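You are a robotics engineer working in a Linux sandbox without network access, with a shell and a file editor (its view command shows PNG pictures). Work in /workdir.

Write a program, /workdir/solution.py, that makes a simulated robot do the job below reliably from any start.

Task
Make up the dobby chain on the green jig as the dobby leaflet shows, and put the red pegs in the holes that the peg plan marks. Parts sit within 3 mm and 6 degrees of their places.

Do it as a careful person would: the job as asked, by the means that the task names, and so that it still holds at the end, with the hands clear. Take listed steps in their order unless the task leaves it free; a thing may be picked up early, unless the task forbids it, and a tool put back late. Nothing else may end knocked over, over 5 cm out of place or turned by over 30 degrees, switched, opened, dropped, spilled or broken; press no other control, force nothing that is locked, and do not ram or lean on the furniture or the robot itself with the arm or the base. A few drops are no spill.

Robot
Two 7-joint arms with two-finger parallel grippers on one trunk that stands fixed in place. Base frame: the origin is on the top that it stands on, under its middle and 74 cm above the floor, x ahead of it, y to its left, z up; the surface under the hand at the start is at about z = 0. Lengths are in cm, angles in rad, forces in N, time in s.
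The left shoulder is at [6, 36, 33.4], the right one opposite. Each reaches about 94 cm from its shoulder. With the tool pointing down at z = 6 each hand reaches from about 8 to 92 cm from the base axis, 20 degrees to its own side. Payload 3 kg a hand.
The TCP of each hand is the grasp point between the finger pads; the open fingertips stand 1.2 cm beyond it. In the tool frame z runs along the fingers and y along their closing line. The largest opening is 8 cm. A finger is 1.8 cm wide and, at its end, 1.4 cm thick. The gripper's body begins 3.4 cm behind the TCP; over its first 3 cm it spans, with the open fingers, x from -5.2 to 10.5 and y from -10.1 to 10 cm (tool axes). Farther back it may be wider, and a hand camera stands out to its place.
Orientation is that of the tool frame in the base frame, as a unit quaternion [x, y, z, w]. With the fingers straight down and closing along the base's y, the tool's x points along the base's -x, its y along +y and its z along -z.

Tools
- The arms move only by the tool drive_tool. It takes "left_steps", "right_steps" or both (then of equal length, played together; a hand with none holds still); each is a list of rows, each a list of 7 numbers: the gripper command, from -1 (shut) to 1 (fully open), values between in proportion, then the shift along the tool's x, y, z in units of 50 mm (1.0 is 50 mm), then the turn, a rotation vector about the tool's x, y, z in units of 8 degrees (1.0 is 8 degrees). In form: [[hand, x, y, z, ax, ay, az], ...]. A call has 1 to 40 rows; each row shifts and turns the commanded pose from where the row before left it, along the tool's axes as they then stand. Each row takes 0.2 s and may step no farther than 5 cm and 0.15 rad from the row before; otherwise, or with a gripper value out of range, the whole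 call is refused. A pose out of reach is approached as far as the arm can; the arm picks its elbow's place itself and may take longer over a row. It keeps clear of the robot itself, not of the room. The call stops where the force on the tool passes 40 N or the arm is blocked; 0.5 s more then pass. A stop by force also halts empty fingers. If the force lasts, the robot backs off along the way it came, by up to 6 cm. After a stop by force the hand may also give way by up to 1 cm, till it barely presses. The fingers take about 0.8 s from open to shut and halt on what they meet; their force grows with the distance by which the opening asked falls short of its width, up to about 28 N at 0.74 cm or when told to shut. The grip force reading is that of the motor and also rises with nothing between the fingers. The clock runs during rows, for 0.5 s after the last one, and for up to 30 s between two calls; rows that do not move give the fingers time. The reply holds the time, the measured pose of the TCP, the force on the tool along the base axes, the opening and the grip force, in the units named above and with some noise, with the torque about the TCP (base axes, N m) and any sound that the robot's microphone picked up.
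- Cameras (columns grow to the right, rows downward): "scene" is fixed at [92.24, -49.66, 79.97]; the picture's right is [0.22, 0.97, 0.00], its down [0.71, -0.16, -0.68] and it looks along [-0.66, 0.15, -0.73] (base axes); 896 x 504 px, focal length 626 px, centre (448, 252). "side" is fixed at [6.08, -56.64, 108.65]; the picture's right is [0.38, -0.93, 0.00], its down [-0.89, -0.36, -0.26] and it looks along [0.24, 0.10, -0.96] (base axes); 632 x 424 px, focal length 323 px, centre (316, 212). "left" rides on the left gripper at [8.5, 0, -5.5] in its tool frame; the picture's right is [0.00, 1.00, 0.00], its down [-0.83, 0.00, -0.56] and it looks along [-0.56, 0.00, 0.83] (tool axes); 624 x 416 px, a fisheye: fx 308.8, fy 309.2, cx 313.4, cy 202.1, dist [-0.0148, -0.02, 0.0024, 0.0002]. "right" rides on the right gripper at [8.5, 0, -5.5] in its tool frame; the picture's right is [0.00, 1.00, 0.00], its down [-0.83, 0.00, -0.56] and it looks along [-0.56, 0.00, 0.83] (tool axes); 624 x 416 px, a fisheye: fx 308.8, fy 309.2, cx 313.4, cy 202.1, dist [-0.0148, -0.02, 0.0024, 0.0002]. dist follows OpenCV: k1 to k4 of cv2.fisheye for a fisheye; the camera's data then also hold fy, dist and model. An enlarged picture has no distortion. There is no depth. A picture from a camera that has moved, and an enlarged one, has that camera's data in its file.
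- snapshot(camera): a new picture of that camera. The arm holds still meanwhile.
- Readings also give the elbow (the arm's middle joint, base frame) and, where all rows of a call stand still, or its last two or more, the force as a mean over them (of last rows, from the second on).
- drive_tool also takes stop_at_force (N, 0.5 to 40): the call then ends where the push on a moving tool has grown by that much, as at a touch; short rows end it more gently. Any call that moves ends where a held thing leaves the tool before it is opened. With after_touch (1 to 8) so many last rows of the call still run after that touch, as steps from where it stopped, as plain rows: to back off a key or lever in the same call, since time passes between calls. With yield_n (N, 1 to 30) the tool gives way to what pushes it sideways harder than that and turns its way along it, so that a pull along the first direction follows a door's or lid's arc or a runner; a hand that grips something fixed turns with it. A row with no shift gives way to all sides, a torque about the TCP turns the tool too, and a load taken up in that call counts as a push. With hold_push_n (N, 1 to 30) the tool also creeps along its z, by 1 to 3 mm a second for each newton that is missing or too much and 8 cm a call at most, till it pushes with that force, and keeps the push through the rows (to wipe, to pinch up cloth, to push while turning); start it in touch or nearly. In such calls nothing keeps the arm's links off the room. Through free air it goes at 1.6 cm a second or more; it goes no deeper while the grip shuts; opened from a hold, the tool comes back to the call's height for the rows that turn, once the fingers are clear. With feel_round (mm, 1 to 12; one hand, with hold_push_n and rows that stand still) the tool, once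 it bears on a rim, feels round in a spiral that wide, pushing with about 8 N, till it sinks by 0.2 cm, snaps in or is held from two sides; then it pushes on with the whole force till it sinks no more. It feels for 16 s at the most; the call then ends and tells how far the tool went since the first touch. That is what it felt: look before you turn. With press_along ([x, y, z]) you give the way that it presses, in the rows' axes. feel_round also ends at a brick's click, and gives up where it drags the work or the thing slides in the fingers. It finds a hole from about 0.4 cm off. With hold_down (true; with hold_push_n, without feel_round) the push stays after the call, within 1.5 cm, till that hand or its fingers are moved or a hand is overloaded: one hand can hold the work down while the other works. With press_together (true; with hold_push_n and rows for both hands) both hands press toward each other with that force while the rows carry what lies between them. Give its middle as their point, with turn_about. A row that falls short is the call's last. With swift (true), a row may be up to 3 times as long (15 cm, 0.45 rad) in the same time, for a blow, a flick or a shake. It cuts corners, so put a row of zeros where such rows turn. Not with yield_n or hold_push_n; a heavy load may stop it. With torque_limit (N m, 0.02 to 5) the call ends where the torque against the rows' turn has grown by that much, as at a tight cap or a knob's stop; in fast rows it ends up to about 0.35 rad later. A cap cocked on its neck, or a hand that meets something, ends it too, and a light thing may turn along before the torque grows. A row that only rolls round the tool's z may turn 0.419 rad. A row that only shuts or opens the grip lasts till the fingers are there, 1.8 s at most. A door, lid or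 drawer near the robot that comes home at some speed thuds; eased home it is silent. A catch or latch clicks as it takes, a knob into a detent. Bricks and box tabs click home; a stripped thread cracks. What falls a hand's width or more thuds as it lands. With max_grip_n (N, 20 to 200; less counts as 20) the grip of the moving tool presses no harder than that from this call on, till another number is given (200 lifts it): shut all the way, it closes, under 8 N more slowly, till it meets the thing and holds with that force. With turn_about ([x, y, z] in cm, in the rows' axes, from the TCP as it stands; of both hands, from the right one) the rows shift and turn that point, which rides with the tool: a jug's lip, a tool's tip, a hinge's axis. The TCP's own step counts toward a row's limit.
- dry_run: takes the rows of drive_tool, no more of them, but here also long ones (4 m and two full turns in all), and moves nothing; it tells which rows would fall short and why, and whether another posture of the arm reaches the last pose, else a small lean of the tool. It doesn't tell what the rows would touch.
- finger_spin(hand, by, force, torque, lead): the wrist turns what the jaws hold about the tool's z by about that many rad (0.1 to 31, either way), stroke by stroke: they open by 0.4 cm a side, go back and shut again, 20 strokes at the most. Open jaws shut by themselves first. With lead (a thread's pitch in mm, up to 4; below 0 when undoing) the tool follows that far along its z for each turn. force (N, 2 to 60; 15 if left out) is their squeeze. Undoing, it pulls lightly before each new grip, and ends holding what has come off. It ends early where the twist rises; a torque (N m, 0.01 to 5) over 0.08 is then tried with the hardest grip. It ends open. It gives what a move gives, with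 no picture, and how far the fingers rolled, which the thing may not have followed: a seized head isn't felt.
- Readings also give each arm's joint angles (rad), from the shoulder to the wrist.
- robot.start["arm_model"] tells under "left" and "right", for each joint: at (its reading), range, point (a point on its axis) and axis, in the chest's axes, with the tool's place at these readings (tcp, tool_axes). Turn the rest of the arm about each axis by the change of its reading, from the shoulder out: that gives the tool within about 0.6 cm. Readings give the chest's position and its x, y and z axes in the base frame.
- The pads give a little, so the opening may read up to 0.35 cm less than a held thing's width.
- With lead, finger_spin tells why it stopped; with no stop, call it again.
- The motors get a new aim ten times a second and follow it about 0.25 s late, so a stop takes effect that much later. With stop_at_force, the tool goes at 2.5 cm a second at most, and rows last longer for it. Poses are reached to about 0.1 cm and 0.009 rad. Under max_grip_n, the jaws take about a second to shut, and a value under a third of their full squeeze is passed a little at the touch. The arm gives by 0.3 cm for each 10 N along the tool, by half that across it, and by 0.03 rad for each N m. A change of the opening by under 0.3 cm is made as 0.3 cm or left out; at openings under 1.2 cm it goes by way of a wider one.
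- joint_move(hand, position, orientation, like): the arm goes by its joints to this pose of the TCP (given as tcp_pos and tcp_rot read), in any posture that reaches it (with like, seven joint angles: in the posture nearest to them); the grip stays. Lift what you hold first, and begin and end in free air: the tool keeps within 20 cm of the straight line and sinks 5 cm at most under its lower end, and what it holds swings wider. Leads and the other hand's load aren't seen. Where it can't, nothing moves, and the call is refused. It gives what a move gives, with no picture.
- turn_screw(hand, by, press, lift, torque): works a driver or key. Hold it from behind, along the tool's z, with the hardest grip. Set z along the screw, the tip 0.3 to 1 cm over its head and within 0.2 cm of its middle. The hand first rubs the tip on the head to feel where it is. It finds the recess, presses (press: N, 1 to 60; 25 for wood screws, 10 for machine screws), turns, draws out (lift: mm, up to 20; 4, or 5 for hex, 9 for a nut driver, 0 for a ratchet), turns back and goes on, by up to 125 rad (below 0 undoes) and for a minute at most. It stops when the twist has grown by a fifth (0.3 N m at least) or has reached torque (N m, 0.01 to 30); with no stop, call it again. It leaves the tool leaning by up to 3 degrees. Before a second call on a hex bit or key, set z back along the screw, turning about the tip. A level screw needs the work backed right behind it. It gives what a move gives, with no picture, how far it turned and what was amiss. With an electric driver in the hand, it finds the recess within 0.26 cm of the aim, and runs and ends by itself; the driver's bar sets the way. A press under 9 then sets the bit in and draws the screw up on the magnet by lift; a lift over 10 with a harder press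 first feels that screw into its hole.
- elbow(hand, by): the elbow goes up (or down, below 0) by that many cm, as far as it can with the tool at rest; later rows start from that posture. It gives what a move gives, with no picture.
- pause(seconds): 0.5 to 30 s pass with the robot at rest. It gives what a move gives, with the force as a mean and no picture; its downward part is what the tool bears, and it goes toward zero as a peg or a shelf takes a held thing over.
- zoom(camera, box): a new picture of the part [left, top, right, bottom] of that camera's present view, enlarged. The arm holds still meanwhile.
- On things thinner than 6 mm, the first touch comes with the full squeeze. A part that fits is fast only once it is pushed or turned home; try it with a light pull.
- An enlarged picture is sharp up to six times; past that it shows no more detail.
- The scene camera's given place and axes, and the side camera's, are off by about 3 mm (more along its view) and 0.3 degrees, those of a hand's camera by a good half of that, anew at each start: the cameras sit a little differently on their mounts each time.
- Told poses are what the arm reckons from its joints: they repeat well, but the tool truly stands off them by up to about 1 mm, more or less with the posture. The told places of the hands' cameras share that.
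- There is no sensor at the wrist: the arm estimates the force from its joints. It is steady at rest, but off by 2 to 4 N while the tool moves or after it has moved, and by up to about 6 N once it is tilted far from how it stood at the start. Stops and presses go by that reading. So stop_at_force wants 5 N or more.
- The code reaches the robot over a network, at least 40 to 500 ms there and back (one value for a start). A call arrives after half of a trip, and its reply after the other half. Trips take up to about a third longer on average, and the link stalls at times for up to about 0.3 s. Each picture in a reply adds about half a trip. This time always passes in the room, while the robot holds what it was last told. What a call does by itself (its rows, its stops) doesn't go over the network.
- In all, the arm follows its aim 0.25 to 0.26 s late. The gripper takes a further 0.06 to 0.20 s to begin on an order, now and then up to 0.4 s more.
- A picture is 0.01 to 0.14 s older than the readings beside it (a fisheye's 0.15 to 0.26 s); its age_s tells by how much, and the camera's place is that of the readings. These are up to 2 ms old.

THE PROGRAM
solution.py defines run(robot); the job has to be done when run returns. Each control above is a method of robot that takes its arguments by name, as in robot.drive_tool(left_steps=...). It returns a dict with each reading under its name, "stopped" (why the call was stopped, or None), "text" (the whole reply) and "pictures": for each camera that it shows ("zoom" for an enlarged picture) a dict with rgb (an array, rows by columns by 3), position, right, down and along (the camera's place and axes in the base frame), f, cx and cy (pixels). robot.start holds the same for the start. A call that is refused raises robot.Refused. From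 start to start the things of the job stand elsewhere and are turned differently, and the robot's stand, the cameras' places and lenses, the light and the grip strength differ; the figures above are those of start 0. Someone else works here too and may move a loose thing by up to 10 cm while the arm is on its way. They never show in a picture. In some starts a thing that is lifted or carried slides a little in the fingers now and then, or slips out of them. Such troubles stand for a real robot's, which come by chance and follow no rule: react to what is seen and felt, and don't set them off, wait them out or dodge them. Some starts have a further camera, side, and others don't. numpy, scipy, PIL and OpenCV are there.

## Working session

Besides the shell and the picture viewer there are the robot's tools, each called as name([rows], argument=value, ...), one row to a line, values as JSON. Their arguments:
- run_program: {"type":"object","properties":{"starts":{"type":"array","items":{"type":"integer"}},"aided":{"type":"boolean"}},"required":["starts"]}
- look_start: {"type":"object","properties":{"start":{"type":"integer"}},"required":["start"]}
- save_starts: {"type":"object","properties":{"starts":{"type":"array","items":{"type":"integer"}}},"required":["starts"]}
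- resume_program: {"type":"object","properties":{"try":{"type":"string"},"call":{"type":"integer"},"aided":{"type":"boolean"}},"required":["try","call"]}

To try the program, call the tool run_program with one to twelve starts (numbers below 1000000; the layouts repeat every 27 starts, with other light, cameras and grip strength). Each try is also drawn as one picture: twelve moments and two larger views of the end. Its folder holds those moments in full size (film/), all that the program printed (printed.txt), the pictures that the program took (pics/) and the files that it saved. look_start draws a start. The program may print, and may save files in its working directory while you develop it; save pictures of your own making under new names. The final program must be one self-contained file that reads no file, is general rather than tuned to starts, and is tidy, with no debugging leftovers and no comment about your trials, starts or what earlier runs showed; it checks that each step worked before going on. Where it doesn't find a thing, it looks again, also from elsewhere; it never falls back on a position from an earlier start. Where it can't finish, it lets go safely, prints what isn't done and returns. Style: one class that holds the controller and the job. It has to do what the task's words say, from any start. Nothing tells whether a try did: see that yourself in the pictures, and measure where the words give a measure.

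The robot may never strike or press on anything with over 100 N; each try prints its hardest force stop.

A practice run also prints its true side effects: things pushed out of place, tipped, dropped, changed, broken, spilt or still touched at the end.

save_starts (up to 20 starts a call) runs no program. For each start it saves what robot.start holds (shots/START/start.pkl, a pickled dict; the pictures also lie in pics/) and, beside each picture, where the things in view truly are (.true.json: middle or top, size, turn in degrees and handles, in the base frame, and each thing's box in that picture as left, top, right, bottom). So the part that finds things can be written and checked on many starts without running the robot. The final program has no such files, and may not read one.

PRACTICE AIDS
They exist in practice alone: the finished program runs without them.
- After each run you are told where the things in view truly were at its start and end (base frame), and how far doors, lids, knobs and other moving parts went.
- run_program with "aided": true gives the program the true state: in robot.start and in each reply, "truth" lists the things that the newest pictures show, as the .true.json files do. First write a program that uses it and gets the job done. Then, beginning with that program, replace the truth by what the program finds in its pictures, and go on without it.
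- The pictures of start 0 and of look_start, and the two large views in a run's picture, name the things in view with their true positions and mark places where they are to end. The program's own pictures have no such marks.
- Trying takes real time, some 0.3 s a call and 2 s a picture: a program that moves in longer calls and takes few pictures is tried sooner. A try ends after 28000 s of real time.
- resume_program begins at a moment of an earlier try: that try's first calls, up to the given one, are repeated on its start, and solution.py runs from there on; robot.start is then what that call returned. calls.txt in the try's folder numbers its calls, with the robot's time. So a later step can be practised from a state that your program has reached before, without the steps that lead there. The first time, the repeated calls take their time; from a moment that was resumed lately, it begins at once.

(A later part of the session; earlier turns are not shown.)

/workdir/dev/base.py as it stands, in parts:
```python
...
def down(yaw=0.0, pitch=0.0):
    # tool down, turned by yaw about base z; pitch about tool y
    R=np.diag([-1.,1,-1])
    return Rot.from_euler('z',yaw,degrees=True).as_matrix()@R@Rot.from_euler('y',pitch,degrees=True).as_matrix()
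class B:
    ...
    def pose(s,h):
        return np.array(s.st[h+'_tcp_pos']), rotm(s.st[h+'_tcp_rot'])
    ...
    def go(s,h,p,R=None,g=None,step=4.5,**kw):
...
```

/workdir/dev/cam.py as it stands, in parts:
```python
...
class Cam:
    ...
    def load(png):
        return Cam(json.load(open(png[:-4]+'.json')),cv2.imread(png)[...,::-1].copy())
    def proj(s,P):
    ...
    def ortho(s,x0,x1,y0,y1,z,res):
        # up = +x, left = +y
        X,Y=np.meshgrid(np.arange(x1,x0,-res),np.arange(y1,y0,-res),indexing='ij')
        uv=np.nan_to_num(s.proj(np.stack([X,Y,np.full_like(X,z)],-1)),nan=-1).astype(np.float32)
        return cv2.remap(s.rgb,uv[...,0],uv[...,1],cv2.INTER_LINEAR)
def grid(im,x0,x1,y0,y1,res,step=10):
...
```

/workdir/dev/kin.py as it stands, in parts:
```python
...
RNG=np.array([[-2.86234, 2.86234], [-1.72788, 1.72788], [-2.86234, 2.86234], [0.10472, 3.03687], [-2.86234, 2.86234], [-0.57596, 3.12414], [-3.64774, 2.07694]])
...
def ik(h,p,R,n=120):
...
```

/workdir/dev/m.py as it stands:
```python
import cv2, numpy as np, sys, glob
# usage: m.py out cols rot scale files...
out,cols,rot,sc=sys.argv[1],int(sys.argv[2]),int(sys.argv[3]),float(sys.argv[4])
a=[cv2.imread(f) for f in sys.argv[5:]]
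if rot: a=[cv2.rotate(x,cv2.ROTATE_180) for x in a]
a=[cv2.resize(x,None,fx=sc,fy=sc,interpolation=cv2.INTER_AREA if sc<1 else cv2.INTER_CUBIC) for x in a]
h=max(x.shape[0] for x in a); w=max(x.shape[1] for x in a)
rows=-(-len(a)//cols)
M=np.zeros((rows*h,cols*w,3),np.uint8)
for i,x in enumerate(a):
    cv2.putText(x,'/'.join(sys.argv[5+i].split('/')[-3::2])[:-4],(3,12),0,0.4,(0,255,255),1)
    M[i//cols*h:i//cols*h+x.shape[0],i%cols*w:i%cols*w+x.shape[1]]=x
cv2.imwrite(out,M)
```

View /workdir/dev/v.png

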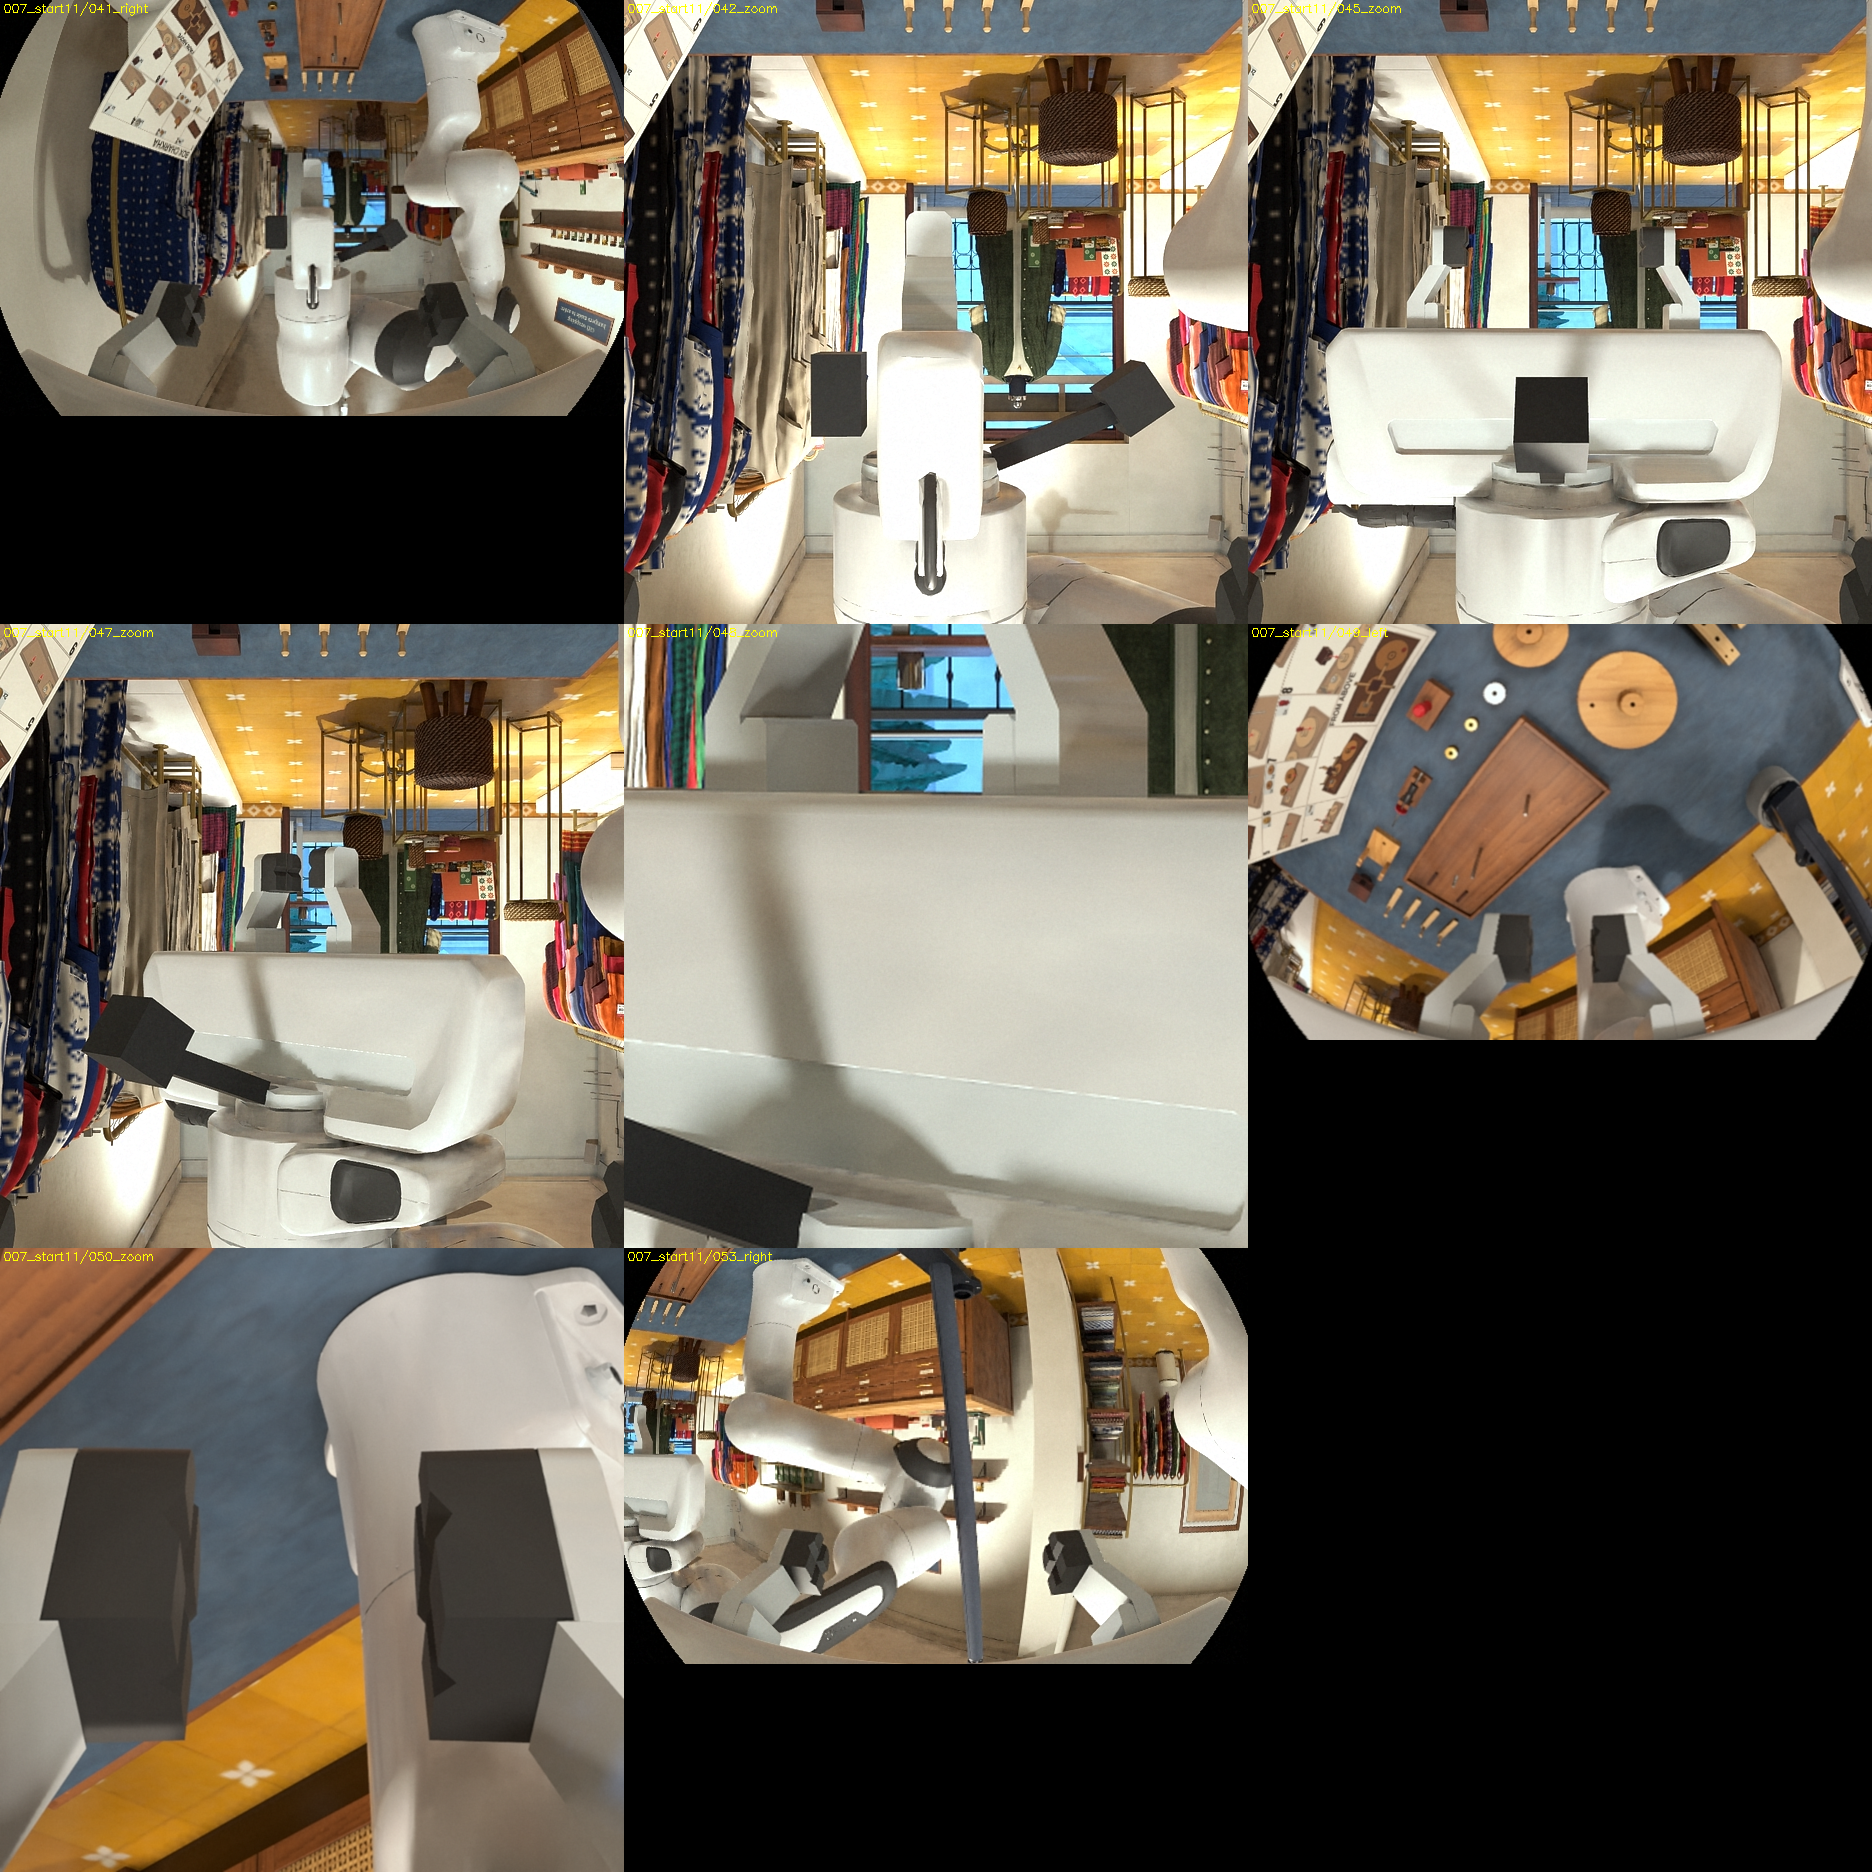

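```bash
cd /workdir; cat > dev/h1.py <<'E'
import sys; sys.path.insert(0,'dev')
from cam import *
def plane(c,o,u,v,ur,vr,res):
    U,V=np.meshgrid(np.arange(*ur,res),np.arange(*vr,res))
    P=np.array(o)+U[...,None]*np.array(u)+V[...,None]*np.array(v)
    uv=np.nan_to_num(c.proj(P),nan=-1).astype(np.float32)
    im=cv2.remap(c.rgb,uv[...,0],uv[...,1],cv2.INTER_CUBIC)
    for a in range(int(np.ceil(ur[0])),int(ur[1])+1):
        for b in range(int(np.ceil(vr[0])),int(vr[1])+1):
            cv2.circle(im,(int(round((a-ur[0])/res)),int(round((b-vr[0])/res))),2 if a%5==0 and b%5==0 else 1,(255,0,0) if a and b else (0,255,0),-1)
    return im
d='runs/007_start11/pics/'
a=plane(Cam.load(d+'042_zoom.png'),[35,15,35],[-1,0,0],[0,0,-1],(-7,13),(-16,2),0.025)
b=plane(Cam.load(d+'045_zoom.png'),[35,15,35],[-1,0,0],[0,0,-1],(-12,12),(-16,2),0.025)
cv2.imwrite('dev/v.png',np.hstack([a,b])[...,::-1])
E
python3 dev/h1.py
```

```text
(no output)
```

View /workdir/dev/v.png

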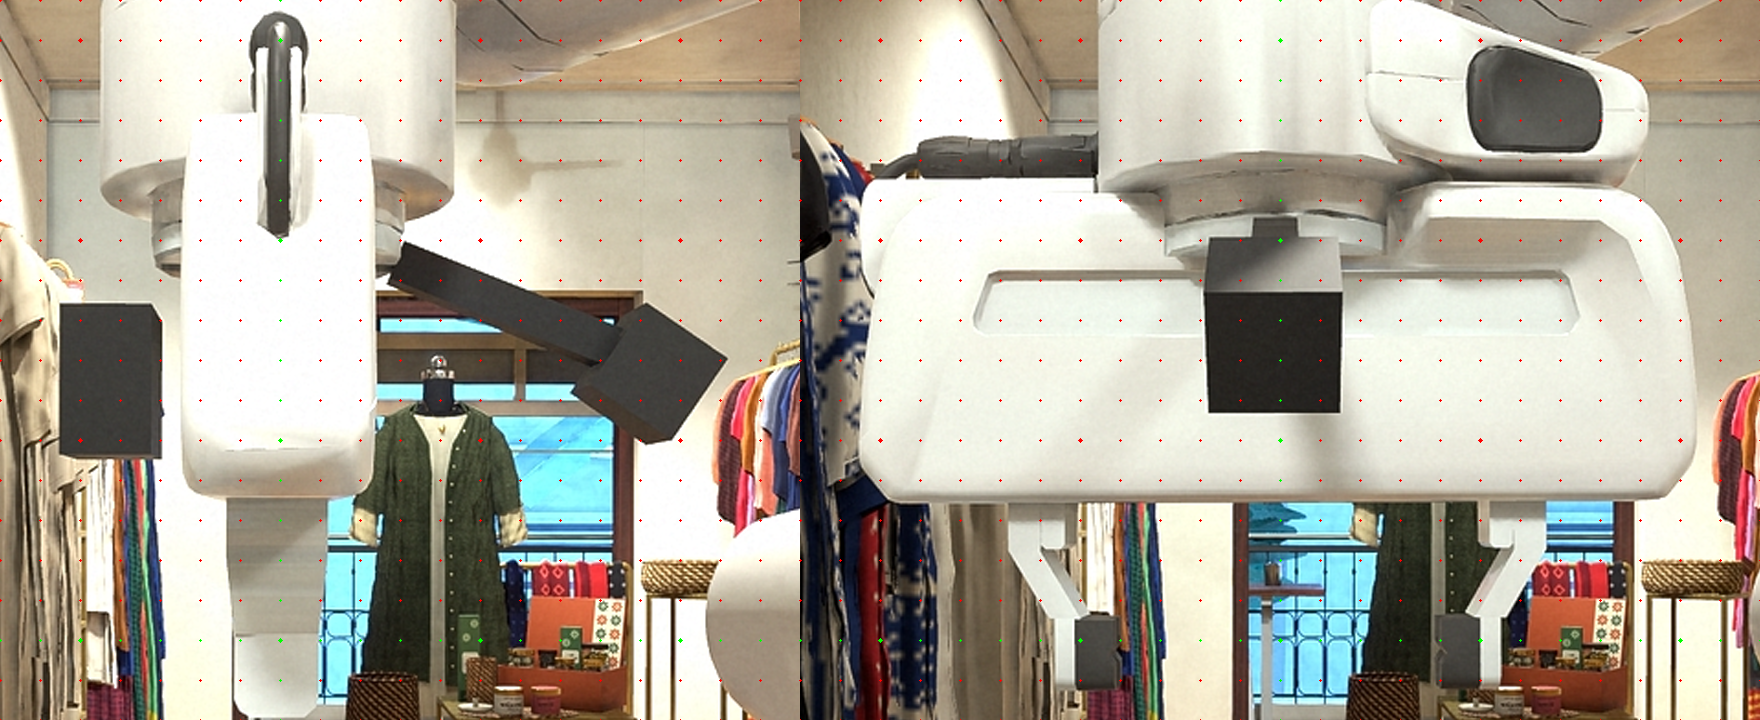

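```bash
cd /workdir; cat > dev/h2.py <<'E'
import sys; sys.path.insert(0,'dev')
from cam import *
def plane(c,o,u,v,ur,vr,res,st=5):
    U,V=np.meshgrid(np.arange(*ur,res),np.arange(*vr,res))
    P=np.array(o)+U[...,None]*np.array(u)+V[...,None]*np.array(v)
    uv=np.nan_to_num(c.proj(P),nan=-1).astype(np.float32)
    im=cv2.remap(c.rgb,uv[...,0],uv[...,1],cv2.INTER_CUBIC)
    for a in range(int(np.ceil(ur[0]/st))*st,int(ur[1])+1,st):
        for b in range(int(np.ceil(vr[0]/st))*st,int(vr[1])+1,st):
            cv2.circle(im,(int(round((a-ur[0])/res)),int(round((b-vr[0])/res))),2 if a%10==0 and b%10==0 else 1,(255,0,0) if a and b else (0,255,0),-1)
    return im
if __name__=='__main__':
  a=plane(Cam.load('shots/1/pics/000_scene.png'),[0,0,0],[1,0,0],[0,0,-1],(-30,20),(-70,5),0.1)
  b=plane(Cam.load('runs/007_start11/pics/053_right.png'),[0,0,0],[1,0,0],[0,0,-1],(-30,20),(-70,5),0.1)
  c=plane(Cam.load('shots/4/pics/000_side.png'),[0,-36,0],[1,0,0],[0,0,-1],(-20,30),(-70,5),0.1)
  cv2.imwrite('dev/v.png',np.hstack([a,b,c])[...,::-1])
E
python3 dev/h2.py; cat shots/4/pics/000_side.json
```

```text
{"position": [-20.12, -121.31, 34.33], "right": [0.8581, -0.5134, 0.0], "down": [-0.1335, -0.2232, -0.9656], "along": [0.4958, 0.8286, -0.2601], "f": 561.6, "cx": 316.0, "cy": 212.0, "age_s": 0.023}
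```

View /workdir/dev/v.png

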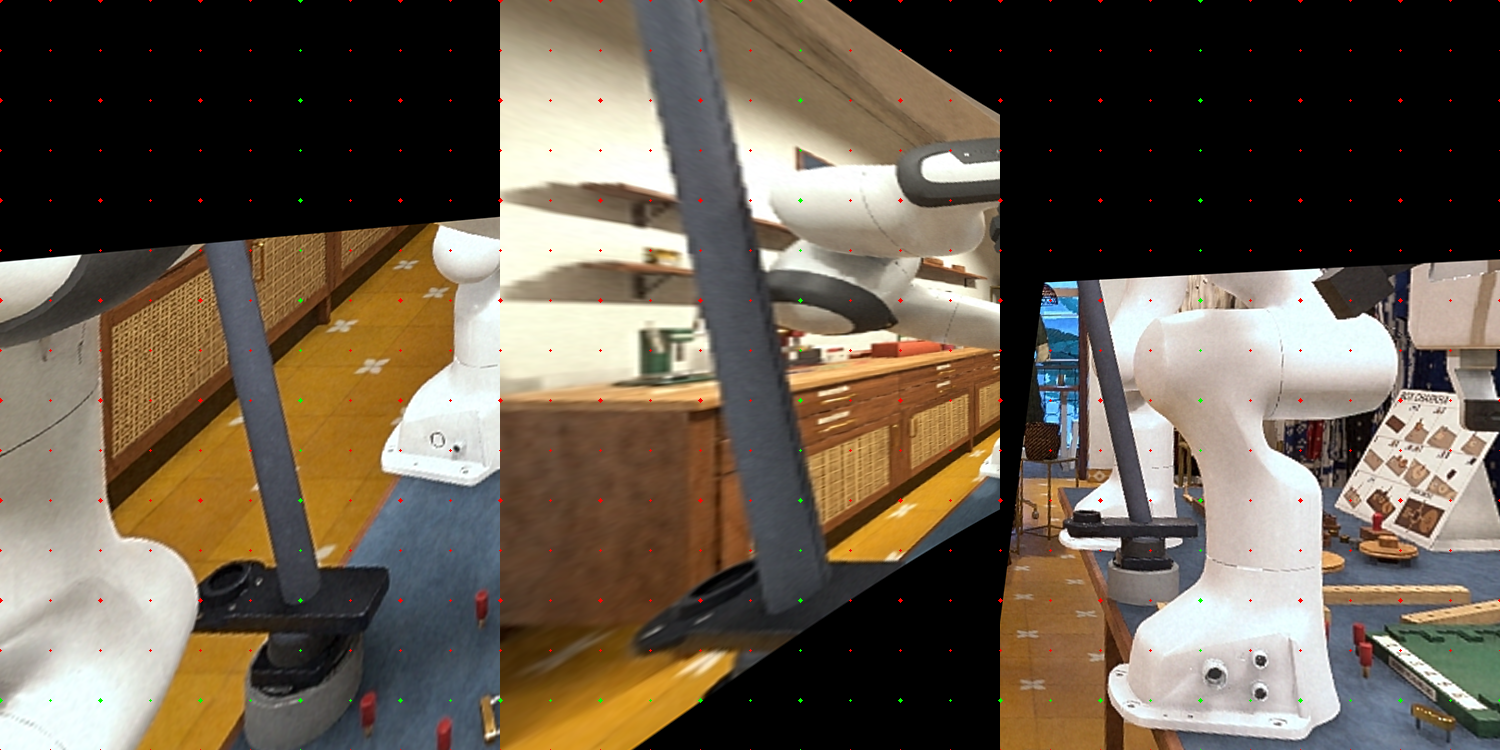

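```bash
cd /workdir; cat >> dev/kin.py <<'E'
import time
np.set_printoptions(precision=3,suppress=True,linewidth=150)
CAMP=np.array([8.5,0,-5.5])
def jm(b,h,p,R,near=None):
    r=ik(h,np.array(p,float),R,400)
    if not len(r): print('no ik',p); return False
    if near is None: near=np.array(b.st[h+'_joint angles'])*[1,1,0,1,0,1,1]
    m=np.minimum(r-RNG[:,0],RNG[:,1]-r).min(1)
    q=r[np.argmin(((r-near)**2).sum(1)+50*np.maximum(0,.2-m))]
    try:
        b.st=b.r.joint_move(hand=h,position=list(map(float,p)),orientation=Rot.from_matrix(R).as_quat().tolist(),like=q.tolist())
    except b.r.Refused as e:
        print('REFUSED',e); return False
    print('JM',h,np.array(p),'got',np.array(b.st[h+'_joint angles']),b.st[h+'_tcp_pos'],b.st['stopped'],b.st['time'])
    return True
def zoomat(b,h,P,half):
    p,R=b.pose(h)
    d=dict(position=p+R@CAMP,right=R@[0,1,0],down=R@[-.8271,0,-.5621],along=R@[-.5621,0,.8271],f=308.8,fy=309.2,cx=313.4,cy=202.1,dist=[-0.0148,-0.02,0.0024,0.0002],model='fisheye')
    uv=Cam(d).proj(P); s=half/np.linalg.norm(np.array(P)-d['position'])*309
    box=[max(0,uv[0]-s),max(0,uv[1]-s),min(624,uv[0]+s),min(416,uv[1]+s)]
    return b.r.zoom(camera=h,box=[int(round(v)) for v in box])['pictures']['zoom']
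E
cat dev/base.py dev/cam.py dev/kin.py > solution.py; cat >> solution.py <<'E'
def run(robot):
    b=B(robot)
    jm(b,'left',[40,60,35],down(0),np.array([-.6,-.3,0,2.4,0,1,-.6]))
    def cam(c,yaw,pitch,P,half):
        R=down(yaw,pitch)
        jm(b,'right',np.array(c)-R@CAMP,R)
        z=zoomat(b,'right',P,half); print(z['f'],z['rgb'].shape)
    jm(b,'right',[40,-20,30],down(0))
    cam([33,-1,22],0,34,[33,-1,1],6)
    cam([24,-1,22],0,34,[24,-1,1],6)
    cam([33,17,22],0,34,[33,17,1],6)
    cam([36,25,22],0,34,[36,25,1],5)
    cam([19.8,-2.4,20],0,34,[19.8,-2.4,1],3.3)
    cam([41.7,-7.8,20],0,34,[41.7,-7.8,1],3.3)
    cam([30.9,-32.5,20],0,34,[30.9,-32.5,1],3.3) 
    cam([33,0,13],90,0,[33,18,1],6)
    cam([33,-10,11],90,0,[33,-1,1],5)
    cam([33,-10,11],30,0,[44.3,1,1.8],3)
    cam([40,-30,11],30,0,[50.9,-24.3,1.1],3)
    cam([28,12,11],0,0,[42,16,1],5)
E
```

```text
(no output)
```

run_program(starts=[1], aided=true)

```text
start 1: the program ran to its end; ended at 31 s after 26 calls; force stops 0; side effects: none; picture: runs/008_start1/film.png
truly, at the start (base frame, cm): dobby lag middle [28.5, 24.2, 0.9], turned 10.0 degrees; dobby lag middle [32.4, 31.6, 0.9], turned 6.0 degrees; dobby lag middle [33.5, 37.2, 0.9], turned 0.0 degrees; dobby lag middle [23.6, 43.2, 0.9], turned -175.0 degrees; brass link middle [19.8, -2.4, 0.6], turned 32.0 degrees; brass link middle [27.0, -37.1, 1.1], turned -58.0 degrees; brass link middle [30.9, -32.5, 1.1], turned -94.0 degrees; brass link middle [31.5, -7.4, 0.6], turned 29.0 degrees; brass link middle [50.9, -24.3, 1.1], turned -41.0 degrees; brass link middle [51.0, -4.8, 1.1], turned 179.0 degrees; dobby peg middle [41.7, -7.8, 0.6], turned -4.0 degrees; dobby peg middle [44.3, 1.0, 1.8], turned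 -56.0 degrees; dobby peg middle [15.1, 6.9, 1.8], turned 131.0 degrees; dobby peg middle [8.4, -8.8, 1.8], turned 136.0 degrees; dobby peg middle [16.4, -5.6, 1.8], turned 104.0 degrees; dobby peg middle [47.1, 4.7, 1.8], turned -4.0 degrees
truly, at the end (base frame, cm): dobby lag middle [28.5, 24.2, 0.9], turned 10.0 degrees; dobby lag middle [32.4, 31.6, 0.9], turned 6.0 degrees; dobby lag middle [33.5, 37.2, 0.9], turned 0.0 degrees; dobby lag middle [23.6, 43.2, 0.9], turned -175.0 degrees; brass link middle [19.8, -2.4, 0.6], turned 32.0 degrees; brass link middle [27.0, -37.1, 1.1], turned -58.0 degrees; brass link middle [30.9, -32.5, 1.1], turned -94.0 degrees; brass link middle [31.5, -7.4, 0.6], turned 29.0 degrees; brass link middle [50.9, -24.3, 1.1], turned -41.0 degrees; brass link middle [51.0, -4.8, 1.1], turned 179.0 degrees; dobby peg middle [41.7, -7.8, 0.6], turned -4.0 degrees; dobby peg middle [44.3, 1.0, 1.8], turned -56.0 degrees; dobby peg middle [15.1, 6.9, 1.8], turned 131.0 degrees; dobby peg middle [8.4, -8.8, 1.8], turned 136.0 degrees; dobby peg middle [16.4, -5.6, 1.8], turned 104.0 degrees; dobby peg middle [47.1, 4.7, 1.8], turned -4.0 degrees
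JM left [40 60 35] got [-0.579 -0.417 -0.033  2.456 -0.012  1.101 -0.606] [39.93, 59.98, 35.01] None 1.7
JM right [ 40 -20  30] got [ 0.3   -0.499  0.136  2.653  0.077  0.983  0.38 ] [40.01, -19.98, 29.93] None 3.6
JM right [36.971 -1.    12.687] got [0.487 0.351 0.234 2.173 0.335 1.114 0.499] [36.99, -0.94, 12.69] None 5.8
1030.8 (624, 624, 3)
JM right [27.971 -1.    12.687] got [0.538 0.202 0.316 2.41  0.45  0.995 0.522] [27.92, -0.98, 12.65] None 7.2
1024.7 (624, 624, 3)
JM right [36.971 17.    12.687] got [0.698 0.682 0.258 1.644 0.323 1.222 0.759] [36.93, 17.03, 12.63] None 9.5
1024.7 (624, 624, 3)
JM right [39.971 25.    12.687] got [0.778 0.969 0.253 1.138 0.272 1.414 0.869] [40.0, 25.01, 12.66] None 11.4
1257.2 (624, 624, 3)
JM right [23.771 -2.4   10.687] got [0.705 0.166 0.209 2.531 0.555 0.908 0.469] [23.78, -2.4, 10.67] None 14.7
1761.2 (624, 624, 3)
JM right [45.671 -7.8   10.687] got [0.497 0.454 0.024 2.04  0.293 1.19  0.332] [45.6, -7.73, 10.73] None 17.2
1745.8 (624, 624, 3)
JM right [ 34.871 -32.5    10.687] got [ 0.215  0.059 -0.115  2.662  0.065  1.012  0.044] [34.87, -32.45, 10.67] None 20.1
1761.2 (624, 624, 3)
JM right [33.   8.5  7.5] got [ 0.618  0.422  0.372  2.304 -0.351  0.466 -0.295] [33.06, 8.58, 7.49] None 22.0
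870.7 (624, 624, 3)
JM right [33.  -1.5  5.5] got [ 0.728  0.304  0.145  2.58  -0.169  0.262 -0.539] [33.06, -1.44, 5.5] None 23.5
716.6 (624, 624, 3)
JM right [40.361 -5.75   5.5  ] got [ 0.867  0.333 -0.12   2.519  0.134  0.298  0.101] [40.33, -5.76, 5.49] None 26.1
1377.4 (624, 624, 3)
JM right [ 47.361 -25.75    5.5  ] got [ 0.354  0.279 -0.091  2.621  0.101  0.244 -0.356] [47.32, -25.78, 5.5] None 28.0
1435.5 (624, 624, 3)
JM right [36.5 12.   5.5] got [ 1.082  0.532 -0.072  2.133  0.087  0.48   0.944] [36.46, 12.05, 5.47] None 30.9
796.3 (624, 624, 3)
```

```bash
cd /workdir; python3 dev/m.py dev/v.png 4 1 0.75 runs/008_start1/pics/*zoom.png
```

```text
(no output)
```

View /workdir/dev/v.png

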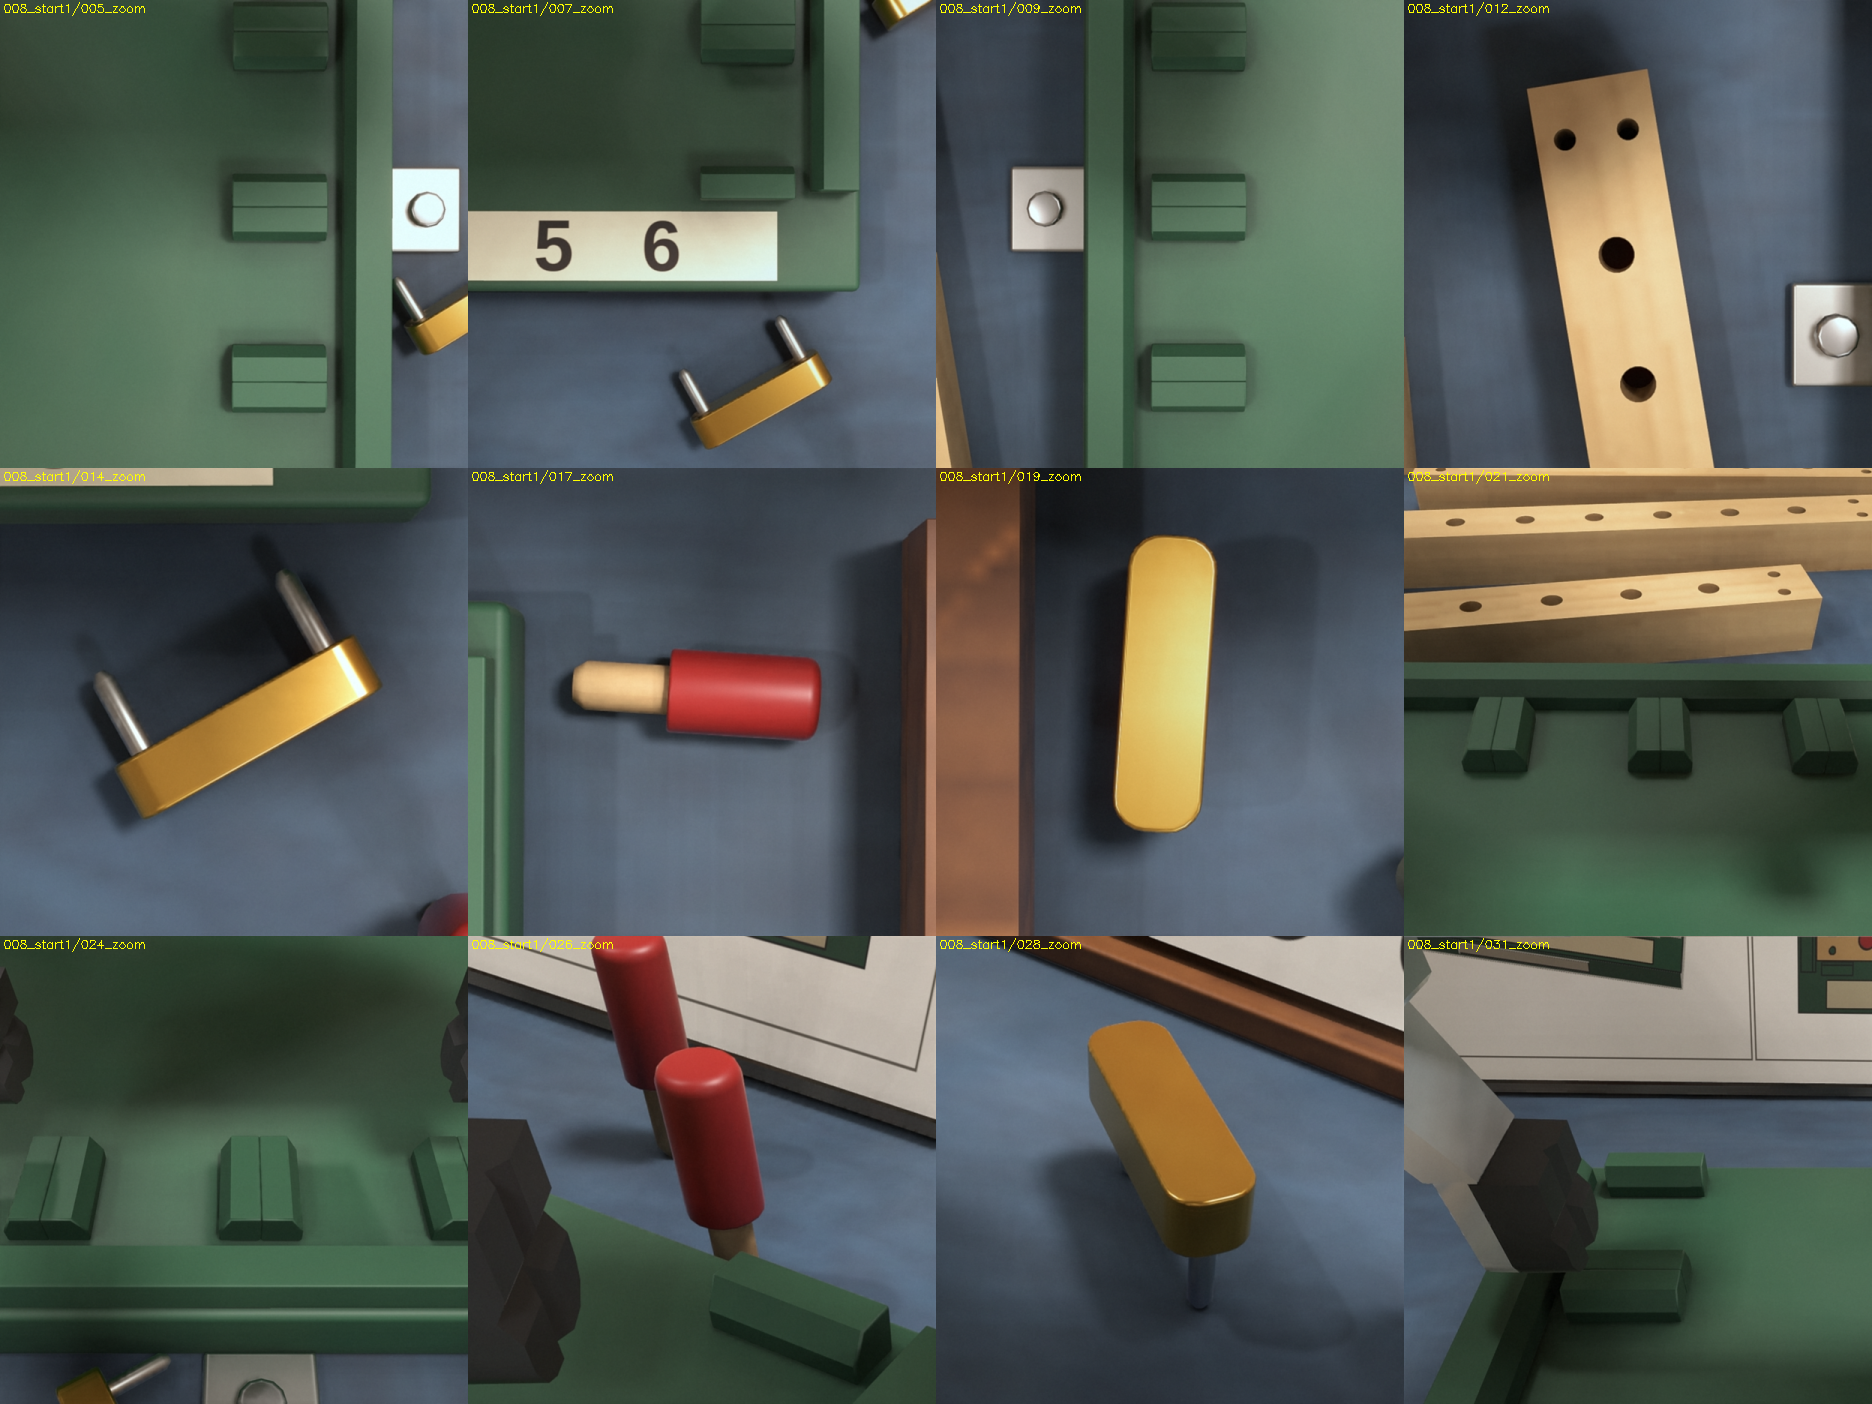

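```bash
cd /workdir; cat > dev/h3.py <<'E'
import sys; sys.path.insert(0,'dev')
from cam import *
d='runs/008_start1/pics/'
def o(n,b,z,res):
    im=Cam.load(d+n+'_zoom.png').ortho(*b,z,res); return grid(im,*b,res,1)
A=[o('012',(32.5,40.5,21.5,29.5),1.8,0.0125),o('014',(16.5,23,-5.6,0.9),0.6,6.5/640),o('017',(39,44.5,-10.5,-5),0.55,5.5/640)]
B=[o('005',(27,39,-7,5),1.6,12/640),o('007',(18,30,-7,5),1.2,12/640),o('009',(27,39,11,23),1.6,12/640)]
f=lambda L:np.hstack([x[:640,:640] for x in L])
cv2.imwrite('dev/v.png',np.vstack([f(A),f(B)])[...,::-1])
E
python3 dev/h3.py
```

```text
(no output)
```

View /workdir/dev/v.png

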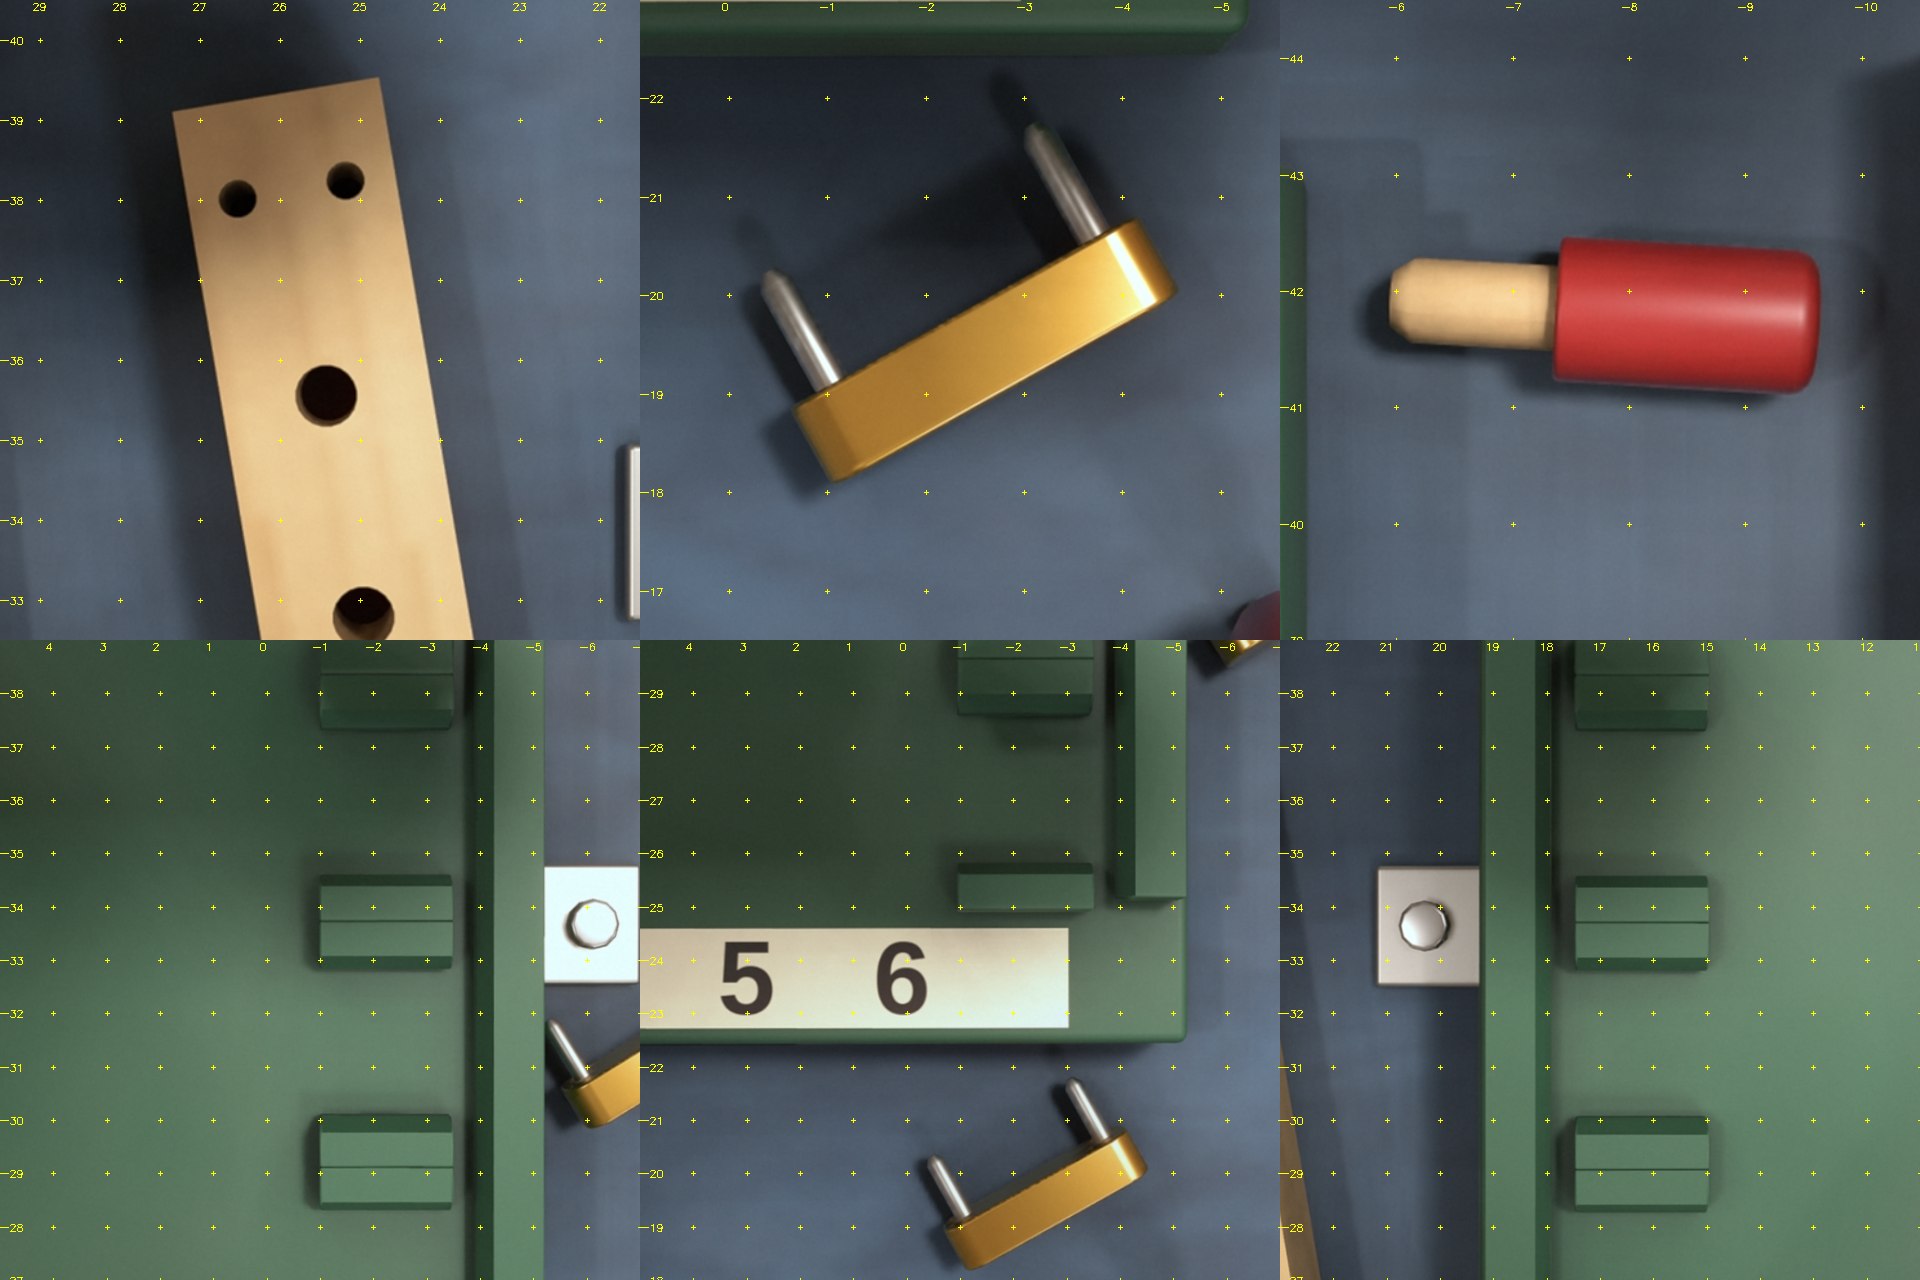

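```bash
cd /workdir; cat dev/base.py dev/cam.py dev/kin.py > solution.py; cat >> solution.py <<'E'
def run(robot):
    b=B(robot); h='left'
    jm(b,'right',[40,-50,30],down(0))
    jm(b,h,[33,8,15],down(0))
    def raw(rows,**k):
        b.st=robot.drive_tool(**{h+'_steps':rows},**k); s=b.st
        print('   ',np.array(rows).sum(0)[1:4]*5,s[h+'_tcp_pos'],s[h+'_tcp_rot'],s[h+'_contact_force'],s[h+'_width'],s[h+'_grasp_force'],s['stopped'],s['time'])
    z=[0]*6
    for i in range(3): raw([[-1]+z])
    for i in range(6): raw([[-1,0.004,0,0,0,0,0]])
    for i in range(3): raw([[-1,0,0.02,0,0,0,0]])
    raw([[-1,0,0,0.8,0,0,0]]*2)
    for i in range(3): raw([[-1]+z])
    raw([[-1,0,0,0.1,0,0,0]]*14,stop_at_force=5); print(b.st['text'])
    raw([[-1]+z]*3)
    b.g[h]=-1
    b.go(h,[33,8,10]); b.go(h,[20,20,10]);b.go(h,[20,20,3])
    raw([[-1,0,0,0.04,0,0,0]]*14,stop_at_force=5); raw([[-1]+z]*3)
    b.go(h,[20,20,10])
    # lag
    b.go(h,[28.5,24.2,10],down(10),g=-0.1); b.go(h,[28.5,24.2,2.0]); raw([[-1]+z]*5); b.g[h]=-1
    print(b.st['text'])
    b.go(h,[28.5,24.2,9]); robot.snapshot(camera=h)
    jm(b,h,[31.3,7,9],down(-90)); robot.snapshot(camera=h)
    b.go(h,[31.3,7,5.5]); b.go(h,[31.3,7,5.5]); robot.snapshot(camera=h)
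    raw([[-1,0,0,0.04,0,0,0]]*14,stop_at_force=6); raw([[-1]+z]*3);print(b.st['text'])
    raw([[-0.22]+z]*4); b.g[h]=-.22
    b.go(h,[31.3,7,9])
    b.go(h,[32.4,31.6,10],down(6),g=-0.1); b.go(h,[32.4,31.6,2.0]); raw([[-1]+z]*5); b.g[h]=-1
    b.go(h,[32.4,31.6,9])
    jm(b,h,[35.7,7,9],down(-90))
    b.go(h,[35.85,7.15,5.5]); b.go(h,[35.85,7.15,5.5])
    raw([[-1,0,0,0.04,0,0,0]]*14,stop_at_force=8); raw([[-1]+z]*3)
    raw([[-0.25]+z]*4); b.g[h]=-.25
    b.go(h,[35.7,7,9]); robot.snapshot(camera=h)
    jm(b,h,[35,45,30],down(0))
    h='right'
    b.go(h,[30.9,-32.5,30],down(-4),g=-0.4)
    jm(b,h,[37,-32.5,10],down(-4)); b.go(h,[30.9,-32.5,4]);
    jm(b,h,[50.9,-24.3,10],down(49)); b.go(h,[50.9,-24.3,4]); zoomat(b,h,[50.9,-24.3,1],3); b.go(h,[50.9,-24.3,2.6]); raw([[-1]+z]*5); b.g[h]=-1
    b.go(h,[50.9,-24.3,10]); robot.zoom(camera=h,box=[254,190,374,360])
    jm(b,h,[33.5,-2.6,9],down(0)); b.go(h,[33.5,-2.6,6.5]);b.go(h,[33.5,-2.6,6.5]); robot.zoom(camera=h,box=[234,150,394,360])
    raw([[-1,0,0,0.04,0,0,0]]*14,stop_at_force=8); raw([[-1]+z]*3); print(b.st['text']); robot.zoom(camera=h,box=[234,150,394,360])
    raw([[-0.55]+z]*4); b.g[h]=-.55
    b.go(h,[33.5,-2.6,10]); robot.zoom(camera=h,box=[234,100,394,310])
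    jm(b,h,[44.3,1.0,10],down(40)); b.go(h,[44.3,1.0,3.3],g=-.45); raw([[-1]+z]*5); b.g[h]=-1
    b.go(h,[44.3,1.0,10]); robot.zoom(camera=h,box=[254,190,374,360])
    jm(b,h,[35.7,5.6,10],down(90)); b.go(h,[35.7,5.6,7.2]);b.go(h,[35.7,5.6,7.2]); robot.zoom(camera=h,box=[234,150,394,360])
    raw([[-1,0,0,0.04,0,0,0]]*14,stop_at_force=8); raw([[-1]+z]*3); print(b.st['text']); robot.zoom(camera=h,box=[234,150,394,360])
    raw([[-0.55]+z]*4); b.g[h]=-.55
    b.go(h,[35.7,5.6,12]); robot.snapshot(camera=h)
E
```

```text
(no output)
```

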